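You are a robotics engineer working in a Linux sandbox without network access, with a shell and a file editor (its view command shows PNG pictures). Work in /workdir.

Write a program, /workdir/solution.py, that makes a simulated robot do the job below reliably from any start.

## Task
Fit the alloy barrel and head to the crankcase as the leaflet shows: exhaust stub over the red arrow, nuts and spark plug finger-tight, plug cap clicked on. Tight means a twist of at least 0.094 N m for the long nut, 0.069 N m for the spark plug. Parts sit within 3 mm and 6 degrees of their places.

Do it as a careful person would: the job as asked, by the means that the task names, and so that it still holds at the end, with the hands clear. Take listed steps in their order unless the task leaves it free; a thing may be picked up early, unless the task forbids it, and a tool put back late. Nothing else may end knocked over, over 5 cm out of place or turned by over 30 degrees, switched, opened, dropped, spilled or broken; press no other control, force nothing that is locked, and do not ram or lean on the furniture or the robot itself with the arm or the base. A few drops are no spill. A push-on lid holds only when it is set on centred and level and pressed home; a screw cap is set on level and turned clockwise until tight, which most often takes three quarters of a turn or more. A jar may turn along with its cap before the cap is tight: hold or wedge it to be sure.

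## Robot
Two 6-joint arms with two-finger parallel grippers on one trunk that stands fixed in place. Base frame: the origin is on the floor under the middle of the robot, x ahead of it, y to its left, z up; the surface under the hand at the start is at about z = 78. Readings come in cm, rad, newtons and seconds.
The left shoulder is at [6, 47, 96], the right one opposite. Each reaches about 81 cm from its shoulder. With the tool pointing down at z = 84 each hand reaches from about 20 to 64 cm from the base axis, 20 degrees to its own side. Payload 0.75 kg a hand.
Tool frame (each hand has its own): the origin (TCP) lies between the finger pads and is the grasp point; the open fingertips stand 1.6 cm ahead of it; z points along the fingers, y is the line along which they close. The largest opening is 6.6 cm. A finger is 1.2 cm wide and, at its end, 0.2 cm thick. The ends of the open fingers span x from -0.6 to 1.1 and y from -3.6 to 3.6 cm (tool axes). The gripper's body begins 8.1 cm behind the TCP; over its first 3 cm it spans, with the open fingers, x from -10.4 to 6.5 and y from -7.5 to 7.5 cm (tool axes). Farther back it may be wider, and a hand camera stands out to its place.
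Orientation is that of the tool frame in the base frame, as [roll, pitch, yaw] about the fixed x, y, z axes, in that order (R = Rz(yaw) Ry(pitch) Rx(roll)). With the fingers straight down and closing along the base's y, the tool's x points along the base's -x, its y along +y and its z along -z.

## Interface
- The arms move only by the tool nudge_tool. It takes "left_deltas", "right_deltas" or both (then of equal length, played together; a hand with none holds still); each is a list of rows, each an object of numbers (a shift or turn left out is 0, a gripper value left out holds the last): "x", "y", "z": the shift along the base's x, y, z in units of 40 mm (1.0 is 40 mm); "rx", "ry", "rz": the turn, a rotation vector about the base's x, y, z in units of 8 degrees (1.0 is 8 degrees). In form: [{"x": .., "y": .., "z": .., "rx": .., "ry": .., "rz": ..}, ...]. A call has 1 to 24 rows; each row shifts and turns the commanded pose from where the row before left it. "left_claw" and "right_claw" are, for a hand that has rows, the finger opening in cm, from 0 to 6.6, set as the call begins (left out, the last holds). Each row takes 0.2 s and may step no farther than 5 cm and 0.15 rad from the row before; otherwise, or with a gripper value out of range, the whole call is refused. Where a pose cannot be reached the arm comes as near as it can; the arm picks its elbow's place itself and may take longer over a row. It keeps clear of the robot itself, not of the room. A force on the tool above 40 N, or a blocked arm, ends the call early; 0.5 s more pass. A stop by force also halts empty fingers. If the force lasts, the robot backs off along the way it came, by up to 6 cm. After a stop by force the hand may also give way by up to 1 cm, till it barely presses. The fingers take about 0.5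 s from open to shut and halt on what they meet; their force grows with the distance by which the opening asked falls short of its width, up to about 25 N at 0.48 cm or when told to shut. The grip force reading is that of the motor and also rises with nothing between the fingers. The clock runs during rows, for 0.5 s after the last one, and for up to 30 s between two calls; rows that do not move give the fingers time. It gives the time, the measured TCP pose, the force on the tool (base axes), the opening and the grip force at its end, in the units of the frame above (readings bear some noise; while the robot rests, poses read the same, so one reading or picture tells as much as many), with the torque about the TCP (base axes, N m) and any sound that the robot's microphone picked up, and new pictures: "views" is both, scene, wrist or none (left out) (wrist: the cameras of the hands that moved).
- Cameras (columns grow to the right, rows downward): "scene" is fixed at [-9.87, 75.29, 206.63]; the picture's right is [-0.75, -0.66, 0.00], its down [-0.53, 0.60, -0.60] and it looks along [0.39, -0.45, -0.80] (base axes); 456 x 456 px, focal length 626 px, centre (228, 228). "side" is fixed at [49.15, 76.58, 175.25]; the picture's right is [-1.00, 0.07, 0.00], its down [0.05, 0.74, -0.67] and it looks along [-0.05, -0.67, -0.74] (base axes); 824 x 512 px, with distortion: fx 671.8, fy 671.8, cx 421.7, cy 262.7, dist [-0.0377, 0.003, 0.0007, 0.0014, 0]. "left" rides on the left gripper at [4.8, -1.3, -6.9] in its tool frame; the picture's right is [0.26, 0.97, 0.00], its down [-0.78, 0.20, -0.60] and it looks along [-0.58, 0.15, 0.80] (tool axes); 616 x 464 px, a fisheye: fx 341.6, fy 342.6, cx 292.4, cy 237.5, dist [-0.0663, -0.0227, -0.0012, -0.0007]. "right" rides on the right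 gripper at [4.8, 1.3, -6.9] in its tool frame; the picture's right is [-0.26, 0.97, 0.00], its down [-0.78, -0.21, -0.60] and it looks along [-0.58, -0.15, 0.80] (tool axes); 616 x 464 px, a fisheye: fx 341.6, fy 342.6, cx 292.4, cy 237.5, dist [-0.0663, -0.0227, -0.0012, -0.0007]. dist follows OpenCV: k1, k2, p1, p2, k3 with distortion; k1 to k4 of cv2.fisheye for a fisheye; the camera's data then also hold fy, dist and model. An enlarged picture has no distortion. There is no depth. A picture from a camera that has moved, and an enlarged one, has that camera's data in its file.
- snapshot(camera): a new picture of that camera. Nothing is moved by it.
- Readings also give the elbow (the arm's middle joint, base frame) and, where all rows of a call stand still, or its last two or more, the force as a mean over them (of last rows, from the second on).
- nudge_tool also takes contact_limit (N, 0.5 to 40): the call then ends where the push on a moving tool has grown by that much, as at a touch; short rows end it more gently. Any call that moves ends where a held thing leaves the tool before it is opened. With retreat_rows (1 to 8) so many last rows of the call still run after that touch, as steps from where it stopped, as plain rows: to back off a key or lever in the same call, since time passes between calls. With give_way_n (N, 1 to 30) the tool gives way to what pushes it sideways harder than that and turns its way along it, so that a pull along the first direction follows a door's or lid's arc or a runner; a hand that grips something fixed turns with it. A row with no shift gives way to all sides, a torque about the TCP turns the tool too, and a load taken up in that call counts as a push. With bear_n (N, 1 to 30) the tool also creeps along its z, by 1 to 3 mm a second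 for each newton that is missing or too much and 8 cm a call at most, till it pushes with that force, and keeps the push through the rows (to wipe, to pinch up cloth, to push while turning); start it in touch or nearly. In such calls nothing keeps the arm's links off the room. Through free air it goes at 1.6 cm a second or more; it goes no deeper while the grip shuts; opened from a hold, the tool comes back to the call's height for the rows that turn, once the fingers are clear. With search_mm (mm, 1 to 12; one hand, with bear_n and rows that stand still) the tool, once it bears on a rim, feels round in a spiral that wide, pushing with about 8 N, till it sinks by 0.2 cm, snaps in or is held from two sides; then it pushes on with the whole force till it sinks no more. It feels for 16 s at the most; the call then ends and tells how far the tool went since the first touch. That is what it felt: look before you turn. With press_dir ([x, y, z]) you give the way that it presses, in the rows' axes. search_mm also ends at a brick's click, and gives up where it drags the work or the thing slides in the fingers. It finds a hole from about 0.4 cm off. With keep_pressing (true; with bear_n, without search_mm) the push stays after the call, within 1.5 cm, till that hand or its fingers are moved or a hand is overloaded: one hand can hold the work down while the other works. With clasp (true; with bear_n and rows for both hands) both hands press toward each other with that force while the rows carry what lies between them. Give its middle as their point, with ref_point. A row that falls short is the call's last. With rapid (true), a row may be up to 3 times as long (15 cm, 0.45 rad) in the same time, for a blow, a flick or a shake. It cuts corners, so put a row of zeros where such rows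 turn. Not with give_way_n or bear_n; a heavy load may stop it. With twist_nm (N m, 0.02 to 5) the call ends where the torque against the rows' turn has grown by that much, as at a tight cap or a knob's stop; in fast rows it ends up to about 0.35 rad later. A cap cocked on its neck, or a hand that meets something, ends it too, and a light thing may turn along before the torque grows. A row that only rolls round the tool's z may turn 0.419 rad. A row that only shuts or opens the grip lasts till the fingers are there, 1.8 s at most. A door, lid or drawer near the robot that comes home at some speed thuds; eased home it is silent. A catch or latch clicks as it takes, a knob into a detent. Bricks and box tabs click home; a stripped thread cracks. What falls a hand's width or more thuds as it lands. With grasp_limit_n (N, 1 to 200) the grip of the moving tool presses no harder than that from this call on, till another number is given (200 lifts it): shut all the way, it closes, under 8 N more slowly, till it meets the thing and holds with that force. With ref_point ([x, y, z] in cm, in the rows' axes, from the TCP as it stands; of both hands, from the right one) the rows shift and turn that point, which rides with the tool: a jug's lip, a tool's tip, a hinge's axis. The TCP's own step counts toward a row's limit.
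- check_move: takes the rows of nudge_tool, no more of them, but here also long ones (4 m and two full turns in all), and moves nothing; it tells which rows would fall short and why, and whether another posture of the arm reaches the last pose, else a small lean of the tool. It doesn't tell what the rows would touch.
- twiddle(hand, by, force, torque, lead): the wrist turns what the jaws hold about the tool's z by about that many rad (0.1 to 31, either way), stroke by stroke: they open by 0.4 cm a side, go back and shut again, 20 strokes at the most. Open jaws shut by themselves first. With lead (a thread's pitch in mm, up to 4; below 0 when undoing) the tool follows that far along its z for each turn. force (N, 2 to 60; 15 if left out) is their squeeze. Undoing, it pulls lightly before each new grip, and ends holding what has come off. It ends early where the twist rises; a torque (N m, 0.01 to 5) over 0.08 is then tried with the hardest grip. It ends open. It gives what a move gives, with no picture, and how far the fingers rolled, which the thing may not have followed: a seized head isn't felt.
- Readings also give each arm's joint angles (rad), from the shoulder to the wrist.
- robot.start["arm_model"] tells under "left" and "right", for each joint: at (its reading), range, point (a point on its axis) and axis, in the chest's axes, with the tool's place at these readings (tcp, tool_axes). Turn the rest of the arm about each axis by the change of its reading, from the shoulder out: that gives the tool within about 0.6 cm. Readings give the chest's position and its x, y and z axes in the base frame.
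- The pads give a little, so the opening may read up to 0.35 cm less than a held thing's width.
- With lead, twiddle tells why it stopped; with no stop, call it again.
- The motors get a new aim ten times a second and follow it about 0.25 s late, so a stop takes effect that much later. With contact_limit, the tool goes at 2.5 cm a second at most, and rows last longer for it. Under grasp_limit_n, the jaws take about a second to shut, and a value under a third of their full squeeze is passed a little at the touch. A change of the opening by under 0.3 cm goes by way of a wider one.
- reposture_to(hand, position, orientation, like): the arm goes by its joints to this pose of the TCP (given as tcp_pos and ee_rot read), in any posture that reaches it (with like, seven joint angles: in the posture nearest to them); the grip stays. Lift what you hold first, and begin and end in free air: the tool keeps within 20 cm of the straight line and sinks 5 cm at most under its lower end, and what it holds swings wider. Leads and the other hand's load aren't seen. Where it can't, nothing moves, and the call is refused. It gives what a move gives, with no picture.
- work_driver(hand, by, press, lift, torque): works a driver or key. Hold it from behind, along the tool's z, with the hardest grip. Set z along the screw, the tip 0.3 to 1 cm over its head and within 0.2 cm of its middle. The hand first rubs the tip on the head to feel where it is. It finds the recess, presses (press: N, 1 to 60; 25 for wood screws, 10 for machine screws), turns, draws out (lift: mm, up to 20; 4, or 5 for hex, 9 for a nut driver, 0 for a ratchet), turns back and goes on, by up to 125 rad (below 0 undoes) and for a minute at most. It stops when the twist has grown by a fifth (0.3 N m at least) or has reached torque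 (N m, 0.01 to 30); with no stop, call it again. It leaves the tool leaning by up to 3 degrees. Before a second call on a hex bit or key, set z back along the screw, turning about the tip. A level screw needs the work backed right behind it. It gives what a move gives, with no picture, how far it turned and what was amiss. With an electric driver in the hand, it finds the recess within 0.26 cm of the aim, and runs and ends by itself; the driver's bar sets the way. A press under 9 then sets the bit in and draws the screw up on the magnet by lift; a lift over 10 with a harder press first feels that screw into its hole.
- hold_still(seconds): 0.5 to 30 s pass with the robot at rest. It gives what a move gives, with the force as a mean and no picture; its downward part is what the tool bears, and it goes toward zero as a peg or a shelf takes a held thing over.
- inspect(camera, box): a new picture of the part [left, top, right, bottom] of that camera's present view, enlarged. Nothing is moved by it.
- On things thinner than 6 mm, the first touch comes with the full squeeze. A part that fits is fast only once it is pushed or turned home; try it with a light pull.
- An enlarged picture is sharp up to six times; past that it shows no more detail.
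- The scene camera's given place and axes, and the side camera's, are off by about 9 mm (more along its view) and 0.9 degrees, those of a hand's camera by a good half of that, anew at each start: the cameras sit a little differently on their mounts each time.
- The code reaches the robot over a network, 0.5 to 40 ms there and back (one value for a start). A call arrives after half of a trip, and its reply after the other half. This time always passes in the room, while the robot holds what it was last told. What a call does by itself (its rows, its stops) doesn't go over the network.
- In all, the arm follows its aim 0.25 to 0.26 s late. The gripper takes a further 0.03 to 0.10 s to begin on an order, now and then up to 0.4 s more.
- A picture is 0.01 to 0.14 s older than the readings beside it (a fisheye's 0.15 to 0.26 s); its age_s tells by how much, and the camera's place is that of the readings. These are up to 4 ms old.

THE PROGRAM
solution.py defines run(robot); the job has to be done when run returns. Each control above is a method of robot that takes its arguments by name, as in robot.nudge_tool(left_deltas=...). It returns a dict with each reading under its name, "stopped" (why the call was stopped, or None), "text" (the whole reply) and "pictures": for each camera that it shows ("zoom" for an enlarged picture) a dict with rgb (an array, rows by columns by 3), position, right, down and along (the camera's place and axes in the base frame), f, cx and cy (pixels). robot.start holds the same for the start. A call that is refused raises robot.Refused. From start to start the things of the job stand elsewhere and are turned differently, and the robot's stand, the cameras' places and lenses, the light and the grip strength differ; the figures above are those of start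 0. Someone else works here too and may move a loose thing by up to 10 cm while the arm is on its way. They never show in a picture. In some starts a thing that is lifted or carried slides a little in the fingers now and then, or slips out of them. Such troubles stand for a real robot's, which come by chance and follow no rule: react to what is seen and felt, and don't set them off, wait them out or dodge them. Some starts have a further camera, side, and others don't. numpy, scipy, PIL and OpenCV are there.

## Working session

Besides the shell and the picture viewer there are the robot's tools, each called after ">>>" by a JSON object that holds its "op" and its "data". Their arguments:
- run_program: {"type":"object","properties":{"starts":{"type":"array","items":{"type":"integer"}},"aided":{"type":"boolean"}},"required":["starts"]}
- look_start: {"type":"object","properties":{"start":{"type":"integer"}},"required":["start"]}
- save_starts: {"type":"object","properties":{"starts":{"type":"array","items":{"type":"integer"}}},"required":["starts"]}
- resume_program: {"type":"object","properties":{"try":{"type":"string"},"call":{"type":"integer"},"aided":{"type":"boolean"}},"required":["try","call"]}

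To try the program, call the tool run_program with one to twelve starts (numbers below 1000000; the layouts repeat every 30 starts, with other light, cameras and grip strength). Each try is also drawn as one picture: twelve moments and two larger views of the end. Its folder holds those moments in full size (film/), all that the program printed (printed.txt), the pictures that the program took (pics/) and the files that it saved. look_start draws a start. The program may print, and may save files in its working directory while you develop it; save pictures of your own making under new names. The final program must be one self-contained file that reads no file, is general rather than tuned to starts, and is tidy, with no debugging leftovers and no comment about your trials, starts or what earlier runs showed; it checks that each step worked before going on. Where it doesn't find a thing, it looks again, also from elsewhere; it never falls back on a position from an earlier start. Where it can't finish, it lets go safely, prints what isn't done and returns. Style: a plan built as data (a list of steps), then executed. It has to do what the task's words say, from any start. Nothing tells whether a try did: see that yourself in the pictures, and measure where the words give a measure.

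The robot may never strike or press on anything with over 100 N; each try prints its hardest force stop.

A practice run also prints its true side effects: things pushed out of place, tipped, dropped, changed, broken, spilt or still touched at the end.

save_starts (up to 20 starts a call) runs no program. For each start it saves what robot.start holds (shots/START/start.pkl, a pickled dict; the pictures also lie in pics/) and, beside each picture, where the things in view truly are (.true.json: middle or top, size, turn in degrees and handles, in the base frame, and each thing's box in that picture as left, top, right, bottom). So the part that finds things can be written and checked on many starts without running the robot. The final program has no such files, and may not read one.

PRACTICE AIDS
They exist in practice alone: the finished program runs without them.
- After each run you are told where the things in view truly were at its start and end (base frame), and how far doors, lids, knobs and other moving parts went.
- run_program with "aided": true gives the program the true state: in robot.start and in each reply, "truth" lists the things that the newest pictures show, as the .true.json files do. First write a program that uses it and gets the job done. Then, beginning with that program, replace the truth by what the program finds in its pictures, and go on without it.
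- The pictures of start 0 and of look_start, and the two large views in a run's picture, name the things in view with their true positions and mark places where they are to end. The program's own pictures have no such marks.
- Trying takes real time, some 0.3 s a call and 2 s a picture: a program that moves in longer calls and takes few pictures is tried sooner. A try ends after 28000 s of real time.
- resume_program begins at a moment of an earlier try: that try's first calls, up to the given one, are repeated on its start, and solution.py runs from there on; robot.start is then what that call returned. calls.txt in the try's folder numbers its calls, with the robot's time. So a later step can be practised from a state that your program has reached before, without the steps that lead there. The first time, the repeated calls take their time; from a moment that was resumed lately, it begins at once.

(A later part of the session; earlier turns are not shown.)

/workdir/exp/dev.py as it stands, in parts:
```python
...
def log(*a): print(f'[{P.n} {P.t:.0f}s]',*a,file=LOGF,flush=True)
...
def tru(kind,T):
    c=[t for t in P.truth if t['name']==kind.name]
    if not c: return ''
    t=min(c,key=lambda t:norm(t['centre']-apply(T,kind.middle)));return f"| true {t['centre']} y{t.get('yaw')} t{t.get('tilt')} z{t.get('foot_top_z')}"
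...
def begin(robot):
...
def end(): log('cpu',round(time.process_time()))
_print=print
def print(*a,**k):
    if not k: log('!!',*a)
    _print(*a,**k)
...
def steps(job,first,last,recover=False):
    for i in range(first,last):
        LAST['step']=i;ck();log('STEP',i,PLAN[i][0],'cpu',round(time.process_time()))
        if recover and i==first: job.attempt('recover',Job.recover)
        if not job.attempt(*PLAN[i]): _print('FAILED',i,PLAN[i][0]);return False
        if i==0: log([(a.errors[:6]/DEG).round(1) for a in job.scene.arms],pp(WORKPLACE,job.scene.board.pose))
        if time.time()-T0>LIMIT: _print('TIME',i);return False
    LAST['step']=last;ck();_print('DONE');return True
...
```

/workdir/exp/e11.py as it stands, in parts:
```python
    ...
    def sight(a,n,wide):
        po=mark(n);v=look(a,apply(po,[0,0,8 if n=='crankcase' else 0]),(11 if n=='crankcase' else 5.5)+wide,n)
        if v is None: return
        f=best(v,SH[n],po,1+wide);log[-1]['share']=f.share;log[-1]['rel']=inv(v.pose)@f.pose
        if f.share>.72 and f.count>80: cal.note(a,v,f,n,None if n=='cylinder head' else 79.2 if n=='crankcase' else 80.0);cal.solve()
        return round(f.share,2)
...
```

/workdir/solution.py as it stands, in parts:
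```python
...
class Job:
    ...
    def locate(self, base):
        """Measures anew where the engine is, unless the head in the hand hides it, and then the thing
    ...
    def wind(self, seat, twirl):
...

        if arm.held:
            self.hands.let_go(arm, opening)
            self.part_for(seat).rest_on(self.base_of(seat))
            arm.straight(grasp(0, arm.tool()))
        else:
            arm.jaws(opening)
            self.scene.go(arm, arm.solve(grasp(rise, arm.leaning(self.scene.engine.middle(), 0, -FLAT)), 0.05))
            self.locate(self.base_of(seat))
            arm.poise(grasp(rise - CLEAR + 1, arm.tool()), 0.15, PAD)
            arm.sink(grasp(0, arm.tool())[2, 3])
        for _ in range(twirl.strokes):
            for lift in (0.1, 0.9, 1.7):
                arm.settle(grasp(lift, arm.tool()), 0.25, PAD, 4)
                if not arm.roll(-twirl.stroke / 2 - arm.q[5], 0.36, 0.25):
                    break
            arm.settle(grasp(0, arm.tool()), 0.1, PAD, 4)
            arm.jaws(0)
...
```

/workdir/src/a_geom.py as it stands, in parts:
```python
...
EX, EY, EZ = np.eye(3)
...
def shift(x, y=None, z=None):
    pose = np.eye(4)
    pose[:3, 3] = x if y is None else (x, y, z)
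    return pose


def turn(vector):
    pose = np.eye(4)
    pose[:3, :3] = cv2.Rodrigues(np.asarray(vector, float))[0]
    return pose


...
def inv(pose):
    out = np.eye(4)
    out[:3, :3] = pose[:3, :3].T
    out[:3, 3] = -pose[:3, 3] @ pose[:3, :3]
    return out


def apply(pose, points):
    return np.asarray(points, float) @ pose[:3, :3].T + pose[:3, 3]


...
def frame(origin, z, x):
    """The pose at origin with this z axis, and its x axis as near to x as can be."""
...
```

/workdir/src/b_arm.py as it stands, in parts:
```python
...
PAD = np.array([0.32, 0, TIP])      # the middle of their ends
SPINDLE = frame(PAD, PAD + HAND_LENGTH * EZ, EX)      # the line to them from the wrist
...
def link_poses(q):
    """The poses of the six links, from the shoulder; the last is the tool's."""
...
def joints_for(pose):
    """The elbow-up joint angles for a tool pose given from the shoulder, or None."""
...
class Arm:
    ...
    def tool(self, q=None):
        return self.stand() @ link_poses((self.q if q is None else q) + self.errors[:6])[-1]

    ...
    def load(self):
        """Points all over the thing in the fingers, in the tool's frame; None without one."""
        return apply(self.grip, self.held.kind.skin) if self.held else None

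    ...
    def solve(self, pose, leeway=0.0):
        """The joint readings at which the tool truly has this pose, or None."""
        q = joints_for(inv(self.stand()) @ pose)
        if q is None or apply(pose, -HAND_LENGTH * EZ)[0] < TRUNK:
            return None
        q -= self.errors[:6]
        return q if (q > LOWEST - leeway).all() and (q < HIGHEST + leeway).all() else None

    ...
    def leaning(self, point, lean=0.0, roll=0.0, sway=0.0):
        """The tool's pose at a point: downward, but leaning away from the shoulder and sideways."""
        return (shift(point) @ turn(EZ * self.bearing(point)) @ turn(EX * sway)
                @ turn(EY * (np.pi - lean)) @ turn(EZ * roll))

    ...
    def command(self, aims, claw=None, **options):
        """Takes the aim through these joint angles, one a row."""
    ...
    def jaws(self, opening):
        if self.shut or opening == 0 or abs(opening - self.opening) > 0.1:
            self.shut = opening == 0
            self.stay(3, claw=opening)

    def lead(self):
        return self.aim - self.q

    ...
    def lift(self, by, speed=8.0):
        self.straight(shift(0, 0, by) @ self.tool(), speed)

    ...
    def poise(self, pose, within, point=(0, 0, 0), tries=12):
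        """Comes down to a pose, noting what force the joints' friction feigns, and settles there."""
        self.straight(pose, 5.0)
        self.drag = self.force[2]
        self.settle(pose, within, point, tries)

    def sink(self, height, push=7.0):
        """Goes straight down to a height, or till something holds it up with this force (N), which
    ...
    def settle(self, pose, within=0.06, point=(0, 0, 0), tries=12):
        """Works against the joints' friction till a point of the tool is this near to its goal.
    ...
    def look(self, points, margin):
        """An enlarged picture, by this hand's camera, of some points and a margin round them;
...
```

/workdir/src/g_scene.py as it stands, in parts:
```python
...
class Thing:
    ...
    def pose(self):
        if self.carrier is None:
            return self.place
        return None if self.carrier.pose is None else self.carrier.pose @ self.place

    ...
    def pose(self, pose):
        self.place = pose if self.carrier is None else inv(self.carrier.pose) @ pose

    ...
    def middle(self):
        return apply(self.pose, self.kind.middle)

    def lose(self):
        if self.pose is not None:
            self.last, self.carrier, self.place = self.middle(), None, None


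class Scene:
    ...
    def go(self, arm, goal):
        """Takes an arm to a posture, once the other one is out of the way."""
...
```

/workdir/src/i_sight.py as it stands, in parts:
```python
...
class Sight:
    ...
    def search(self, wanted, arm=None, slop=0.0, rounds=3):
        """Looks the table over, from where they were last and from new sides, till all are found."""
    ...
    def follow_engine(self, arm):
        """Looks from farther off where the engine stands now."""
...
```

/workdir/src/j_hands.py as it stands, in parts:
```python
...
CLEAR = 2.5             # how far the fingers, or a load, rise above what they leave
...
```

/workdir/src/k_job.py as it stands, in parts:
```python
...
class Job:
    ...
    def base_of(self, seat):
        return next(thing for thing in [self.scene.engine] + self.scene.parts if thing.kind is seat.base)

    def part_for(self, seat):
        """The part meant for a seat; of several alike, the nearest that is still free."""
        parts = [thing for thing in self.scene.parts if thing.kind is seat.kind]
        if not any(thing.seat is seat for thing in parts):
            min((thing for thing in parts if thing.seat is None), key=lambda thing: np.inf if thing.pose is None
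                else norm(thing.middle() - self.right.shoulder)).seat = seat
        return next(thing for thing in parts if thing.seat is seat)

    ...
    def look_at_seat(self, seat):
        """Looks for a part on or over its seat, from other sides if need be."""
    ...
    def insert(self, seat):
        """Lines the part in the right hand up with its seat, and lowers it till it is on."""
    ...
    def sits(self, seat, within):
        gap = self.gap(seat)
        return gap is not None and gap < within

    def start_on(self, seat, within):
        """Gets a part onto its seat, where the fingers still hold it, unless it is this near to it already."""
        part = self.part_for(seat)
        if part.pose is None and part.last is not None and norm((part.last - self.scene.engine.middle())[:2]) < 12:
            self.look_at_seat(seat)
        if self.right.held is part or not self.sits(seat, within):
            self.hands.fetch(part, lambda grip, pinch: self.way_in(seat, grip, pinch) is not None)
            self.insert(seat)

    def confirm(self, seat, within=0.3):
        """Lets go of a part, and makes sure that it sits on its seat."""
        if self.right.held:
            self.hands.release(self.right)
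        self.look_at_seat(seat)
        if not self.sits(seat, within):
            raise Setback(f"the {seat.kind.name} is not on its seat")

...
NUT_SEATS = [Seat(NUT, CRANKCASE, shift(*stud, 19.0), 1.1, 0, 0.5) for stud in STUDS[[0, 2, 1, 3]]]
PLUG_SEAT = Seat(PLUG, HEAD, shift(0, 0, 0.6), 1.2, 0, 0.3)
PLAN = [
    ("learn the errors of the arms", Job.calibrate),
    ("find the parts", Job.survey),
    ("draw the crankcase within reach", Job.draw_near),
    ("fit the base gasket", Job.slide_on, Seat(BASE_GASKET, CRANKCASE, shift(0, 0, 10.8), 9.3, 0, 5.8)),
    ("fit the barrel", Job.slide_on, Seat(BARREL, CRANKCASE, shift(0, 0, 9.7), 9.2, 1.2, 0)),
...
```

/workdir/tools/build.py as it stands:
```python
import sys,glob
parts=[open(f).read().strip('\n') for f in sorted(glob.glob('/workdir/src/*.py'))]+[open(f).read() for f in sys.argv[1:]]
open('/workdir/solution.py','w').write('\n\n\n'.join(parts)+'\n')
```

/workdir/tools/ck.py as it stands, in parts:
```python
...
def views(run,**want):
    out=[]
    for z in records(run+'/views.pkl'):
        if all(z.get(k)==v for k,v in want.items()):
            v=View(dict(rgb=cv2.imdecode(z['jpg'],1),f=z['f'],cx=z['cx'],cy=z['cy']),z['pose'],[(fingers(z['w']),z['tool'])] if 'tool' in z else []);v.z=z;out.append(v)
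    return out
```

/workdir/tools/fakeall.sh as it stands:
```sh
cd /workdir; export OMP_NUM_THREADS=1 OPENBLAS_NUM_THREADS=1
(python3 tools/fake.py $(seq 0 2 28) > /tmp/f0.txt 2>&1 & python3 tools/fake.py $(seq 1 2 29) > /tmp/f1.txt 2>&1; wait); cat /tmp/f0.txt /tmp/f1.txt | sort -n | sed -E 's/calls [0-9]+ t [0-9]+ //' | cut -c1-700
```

```bash
cd /workdir && export OMP_NUM_THREADS=1 OPENBLAS_NUM_THREADS=1; cat > exp/q8.py <<'E'
import pickle,glob,re,sys,numpy as np
for d in sorted(glob.glob(f'/workdir/runs/{sys.argv[1]}_*')):
    L=open(d+'/log.txt').read();m=re.search(r'\[(\d+) \d+s\] STEP 19',L)
    if not m: continue
    n0=int(m[1]);f=open(d+'/views.pkl','rb');H={}
    while 1:
        try:v=pickle.load(f)
        except EOFError:break
        if v['n']>n0:
            for t in v['truth']:
                if t['name'] in('long nut','crankcase','cylinder head') and t['centre'][2]>85: H.setdefault((t['name'],tuple(np.round(np.array(t['centre'][:2])/1.)) if t['name']=='long nut' else 0),[]).append((v['n'],t['yaw'],t['centre'][2]))
    print(d[-3:],' | '.join(f"{k[0][:4]} {h[0][1]}>{h[-1][1]} z{h[-1][2]}" for k,h in H.items()))
E
python3 exp/q8.py 045; python3 - <<'E'
import pickle
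f=open('/workdir/runs/045_start420/views.pkl','rb')
while 1:
    try:v=pickle.load(f)
    except EOFError:break
for t in v['truth']: print(t)
E
```

```text
420 cran -31.0>-31.0 z89.2 | cyli -31.0>-31.0 z98.5 | long 70.0>70.0 z99.7 | long 92.0>92.0 z99.7 | long 38.0>38.0 z99.7 | long -90.0>-90.0 z99.7
422 cran 75.0>75.0 z89.2 | cyli 75.0>75.0 z98.5 | long -101.0>-101.0 z99.7 | long 154.0>154.0 z99.7 | long -101.0>-101.0 z99.7 | long -16.0>-16.0 z99.7
424 cran 96.0>96.0 z89.2 | cyli -84.0>-84.0 z98.5 | long 139.0>139.0 z99.7 | long -27.0>-27.0 z99.7 | long -23.0>-23.0 z99.7 | long 90.0>91.0 z99.7 | long -23.0>-23.0 z99.7
426 cran 130.0>130.0 z89.2 | cyli -50.0>-50.0 z98.5 | long -39.0>-39.0 z99.7 | long 155.0>155.0 z99.7 | long -148.0>-148.0 z99.7 | long 47.0>47.0 z99.7
428 cran 17.0>17.0 z89.2 | cyli 16.0>16.0 z98.5 | long 163.0>163.0 z99.7 | long 170.0>170.0 z99.7 | long 76.0>76.0 z99.7 | long 132.0>132.0 z99.7 | long 132.0>132.0 z99.7
429 cran 108.0>108.0 z89.2 | cyli 108.0>108.0 z98.5 | long 78.0>78.0 z99.7 | long -130.0>-130.0 z99.7 | long -87.0>-87.0 z99.7 | long 45.0>45.0 z99.7
431 cran -49.0>-49.0 z89.2 | cyli -49.0>-49.0 z98.5 | long 104.0>104.0 z99.7 | long 161.0>161.0 z99.7 | long 86.0>86.0 z99.7 | long 164.0>164.0 z99.7
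436 cran -3.0>-3.0 z89.2 | cyli -3.0>-3.0 z98.5 | long 19.0>19.0 z99.7 | long 30.0>30.0 z99.7 | long -49.0>-49.0 z99.7 | long 87.0>87.0 z99.7
446 cran 78.0>78.0 z89.2 | cyli 79.0>79.0 z98.5 | long 50.0>50.0 z99.7 | long 112.0>112.0 z99.7 | long 34.0>34.0 z99.7 | long 81.0>81.0 z99.7
447 cran -37.0>-37.0 z89.1 | cyli -37.0>-38.0 z98.4 | long 88.0>87.0 z99.6 | long -33.0>-33.0 z99.6 | long -175.0>-176.0 z99.7 | long 9.0>8.0 z99.7 | long -34.0>-34.0 z99.6
448 cran -73.0>-73.0 z89.2 | cyli 107.0>107.0 z98.5 | long -44.0>-44.0 z99.7 | long -177.0>-177.0 z99.7 | long 133.0>133.0 z99.7 | long 122.0>122.0 z99.7
449 cran -42.0>-42.0 z89.2 | cyli 138.0>138.0 z98.5 | long 76.0>77.0 z99.7 | long 143.0>143.0 z99.7 | long -33.0>-33.0 z99.7 | long 138.0>138.0 z99.7
{'name': 'crankcase', 'centre': [49.0, -29.5, 89.2], 'size': [15.0, 13.6, 20.1], 'yaw': -31.0, 'tilt': 0, 'foot_top_z': [79.2, 99.3]}
{'name': 'base gasket', 'centre': [48.9, -29.4, 90.1], 'size': [9.7, 9.7, 0.1], 'yaw': -121.0, 'tilt': 0, 'foot_top_z': [90.0, 90.1]}
{'name': 'alloy barrel', 'centre': [48.7, -30.1, 92.9], 'size': [11.3, 12.6, 8.0], 'yaw': -30.0, 'tilt': 0, 'foot_top_z': [88.9, 96.9]}
{'name': 'copper head gasket', 'centre': [49.1, -29.4, 97.0], 'size': [9.1, 9.1, 0.1], 'yaw': -121.0, 'tilt': 0, 'foot_top_z': [96.9, 97.0]}
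{'name': 'cylinder head', 'centre': [49.1, -29.4, 98.5], 'size': [11.3, 11.3, 3.0], 'yaw': -31.0, 'tilt': 0, 'foot_top_z': [97.0, 100.0]}
{'name': 'long nut', 'centre': [52.8, -28.5, 99.7], 'size': [1.3, 1.5, 3.0], 'yaw': 70.0, 'tilt': 0, 'foot_top_z': [98.2, 101.2]}
{'name': 'long nut', 'centre': [45.2, -30.5, 99.7], 'size': [1.3, 1.5, 3.0], 'yaw': 92.0, 'tilt': 0, 'foot_top_z': [98.2, 101.2]}
{'name': 'long nut', 'centre': [50.0, -33.3, 99.7], 'size': [1.3, 1.5, 3.0], 'yaw': 38.0, 'tilt': 0, 'foot_top_z': [98.2, 101.2]}
{'name': 'long nut', 'centre': [48.0, -25.7, 99.7], 'size': [1.3, 1.5, 3.0], 'yaw': -90.0, 'tilt': 0, 'foot_top_z': [98.2, 101.2]}
{'name': 'spark plug', 'centre': [49.1, -29.4, 100.8], 'size': [1.8, 1.6, 6.4], 'yaw': -19.0, 'tilt': 0, 'foot_top_z': [97.6, 104.0]}
{'name': 'plug cap', 'centre': [49.1, -29.4, 103.3], 'size': [2.1, 2.0, 5.0], 'yaw': 61.0, 'tilt': 0, 'foot_top_z': [100.8, 105.8]}
{'name': 'engine parts board', 'centre': [53.9, -11.1, 79.3], 'size': [63.0, 27.0, 2.6], 'yaw': -90.0, 'tilt': 0, 'foot_top_z': [78.0, 80.6]}
```

```bash
cd /workdir && export OMP_NUM_THREADS=1 OPENBLAS_NUM_THREADS=1; python3 - <<'E'
import sys;sys.path.insert(0,'tools');from sub import *
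sub('k','''        self.look_at_seat(seat)
        if not self.sits(seat, within):
            raise''','''        self.look_at_seat(seat)
        if not self.sits(seat, within):
            self.part_for(seat).lose()
            self.sight.follow_engine(self.right)
            self.look_at_seat(seat)
        if not self.sits(seat, within):
            raise''')
sub('k','"""Lets go of a part, and makes sure that it sits on its seat."""','"""Lets go of a part, and makes sure that it sits on its seat, which may have moved with the engine."""')
E
cat > exp/r2.py <<'E'
ATTEMPTS=8
def probe(job,seat,twirl,limit):
    arm,opening=job.right,twirl.width+1;rise=seat.kind.height-twirl.height+CLEAR;base=job.base_of(seat)
    def grasp(lift,tool):
        place=base.pose@seat.pose@shift(0,0,twirl.height+lift);return frame(place[:3,3],-place[:3,2],tool[:3,0])@inv(SPINDLE)
    def yaw():
        arm.look(apply(base.pose@seat.pose,seat.kind.skin),6);return tru(seat.kind,base.pose@seat.pose).split(']')[1][:8]
    arm.jaws(opening);job.scene.go(arm,arm.solve(grasp(rise,arm.leaning(job.scene.engine.middle(),0,-.3)),.05));y0=yaw()
    arm.poise(grasp(rise-CLEAR+1,arm.tool()),.15,PAD);arm.sink(grasp(0,arm.tool())[2,3]);arm.settle(grasp(0,arm.tool()),.1,PAD,4);arm.jaws(0)
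    sp=link_poses(arm.aim)[-1]@SPINDLE;rec=[];a=0;l0=arm.lead()[5]
    for k in range(50):
        a+=.008 if arm.torque[2]>.1 else .02
        arm.command([joints_for(sp@turn(EZ*a)@inv(SPINDLE))]);rec.append(f'{arm.torque[2]}/{(arm.lead()[5]-l0)*1000:.0f}')
        if arm.torque[2]>=limit: break
    w=arm.opening;arm.jaws(opening);arm.lift(rise,5.);log('PROBE',seat.kind.name,y0,yaw(),len(rec),'w',w,' '.join(rec[-7:]))
def run(robot):
    job,step=begin(robot)
    try:
        if step>=19 or steps(job,step,19):
            if step<19 and round(job.robot.start['right_tcp_pos'][0]*100)%2:
                for s in NUT_SEATS: probe(job,s,PLAN[11][3],.17)
            if steps(job,max(step,19),21):
                if round(job.robot.start['right_tcp_pos'][0]*100)%2: probe(job,PLUG_SEAT,PLAN[20][3],.15)
                steps(job,max(step,21),len(PLAN))
    except Exception: log(traceback.format_exc());_print(traceback.format_exc()[-600:])
    end()
E
python3 tools/build.py; python3 tools/lint.py; bash tools/fakeall.sh | cut -c1-90;  python3 tools/build.py exp/dev.py exp/r2.py; cat fix.py; df -h /workdir | tail -1
```

```text
unknown attrs ['Refused', 'equations', 'inspect', 'nudge_tool', 'reduceat', 'reposture_to', 'setter', 'start', 'suppress']
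long lines []
0 ok cpu 18 (21, ['L:gasket(60,6)L30>(47,-6)^'])
1 ok cpu 19 (23, ['L:gasket(41,16)L0>(42,-1)^', 'L:gasket(55,16)L0>(42,-1)^'])
2 ok cpu 18 (20, ['L:gasket(50,11)L0>(37,-6)^'])
3 ok cpu 18 (23, ['L:gasket(41,22)L0>(42,4)^', 'L:gasket(55,21)L0>(42,4)^'])
4 ok cpu 20 (23, ['L:gasket(41,22)L0>(42,-1)^', 'L:gasket(55,21)L0>(42,-1)^'])
5 ok cpu 23 (19, ['R:gasket(50,6)L30>(37,-11)^'])
6 ok cpu 58 (21, ['L:gasket(40,20)L0>(41,3)^', 'L:gasket(54,20)L0>(41,3)^'])
7 ok cpu 19 (19, ['L:gasket(50,11)L0>(37,-6)^'])
8 ok cpu 21 (24, ['L:gasket(41,22)L0>(42,-1)^', 'L:gasket(55,21)L0>(42,-1)^'])
9 ok cpu 21 (23, ['L:gasket(41,22)L0>(42,-1)^', 'L:gasket(55,21)L0>(42,-1)^'])
10 ok cpu 16 (20, ['R:gasket(55,6)L40>(42,-11)^'])
11 ok cpu 18 (19, ['L:gasket(50,9)L0>(37,-3)^'])
12 ok cpu 14 (19, ['R:gasket(55,6)L40>(42,-11)^'])
13 ok cpu 19 (23, ['L:gasket(41,22)L0>(42,4)^', 'L:gasket(55,21)L0>(42,4)^'])
14 ok cpu 20 (21, ['L:gasket(41,16)L0>(48,-0)FLAT', 'L:gasket(55,16)L10>(47,-3)FLAT'])
15 ok cpu 16 (23, ['L:gasket(60,6)L30>(47,-6)^'])
16 ok cpu 17 (22, ['L:gasket(41,19)L0>(42,6)^', 'L:gasket(55,18)L0>(42,6)^'])
17 ok cpu 17 (20, ['L:gasket(50,11)L0>(37,-6)^'])
18 ok cpu 21 (19, ['L:gasket(50,11)L0>(37,-6)^'])
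19 ok cpu 17 (22, ['L:gasket(41,16)L0>(42,-1)^', 'L:gasket(55,16)L0>(42,-1)^'])
20 ok cpu 18 (22, ['L:gasket(41,16)L0>(42,-1)^', 'L:gasket(55,16)L0>(42,-1)^'])
21 ok cpu 21 (24, ['L:gasket(41,22)L0>(42,-1)^', 'L:gasket(55,21)L0>(42,-1)^'])
22 ok cpu 14 (17, ['R:gasket(50,6)L30>(37,-11)^'])
23 ok cpu 22 (25, ['L:gasket(41,22)L10>(48,-2)FLAT', 'L:gasket(55,21)L10>(48,-1)FLAT'])
24 ok cpu 14 (17, [])
25 ok cpu 16 (21, ['L:gasket(60,6)L30>(46,6)^'])
26 ok cpu 15 (21, ['L:gasket(41,20)L0>(42,3)^', 'L:gasket(54,20)L0>(42,3)^'])
27 ok cpu 13 (23, ['L:gasket(46,16)L0>(47,4)^', 'L:gasket(60,16)L10>(47,-1)^'])
28 ok cpu 18 (21, ['R:gasket(55,1)L30>(42,-21)^'])
29 ok cpu 15 (19, ['L:gasket(50,11)L0>(37,-1)^'])
for a in job.scene.arms:
    if np.ndim(a.aim)==2: a.aim,a.adrift,a.torque=a.q,True,np.zeros(3)
/dev/vda        252G  8.7G   73G  11% /
```

```bash
cd /workdir && export OMP_NUM_THREADS=1 OPENBLAS_NUM_THREADS=1; python3 - <<'E'
import sys;sys.path.insert(0,'tools');from sub import *
sub('k','''            self.sight.follow_engine(self.right)
            self.look_at_seat(seat)''','''            self.locate(self.base_of(seat))
            self.look_at_seat(seat)''')
E
python3 tools/build.py exp/dev.py exp/r2.py; python3 -c "import ast;ast.parse(open('solution.py').read())"
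```

```text
(no output)
```

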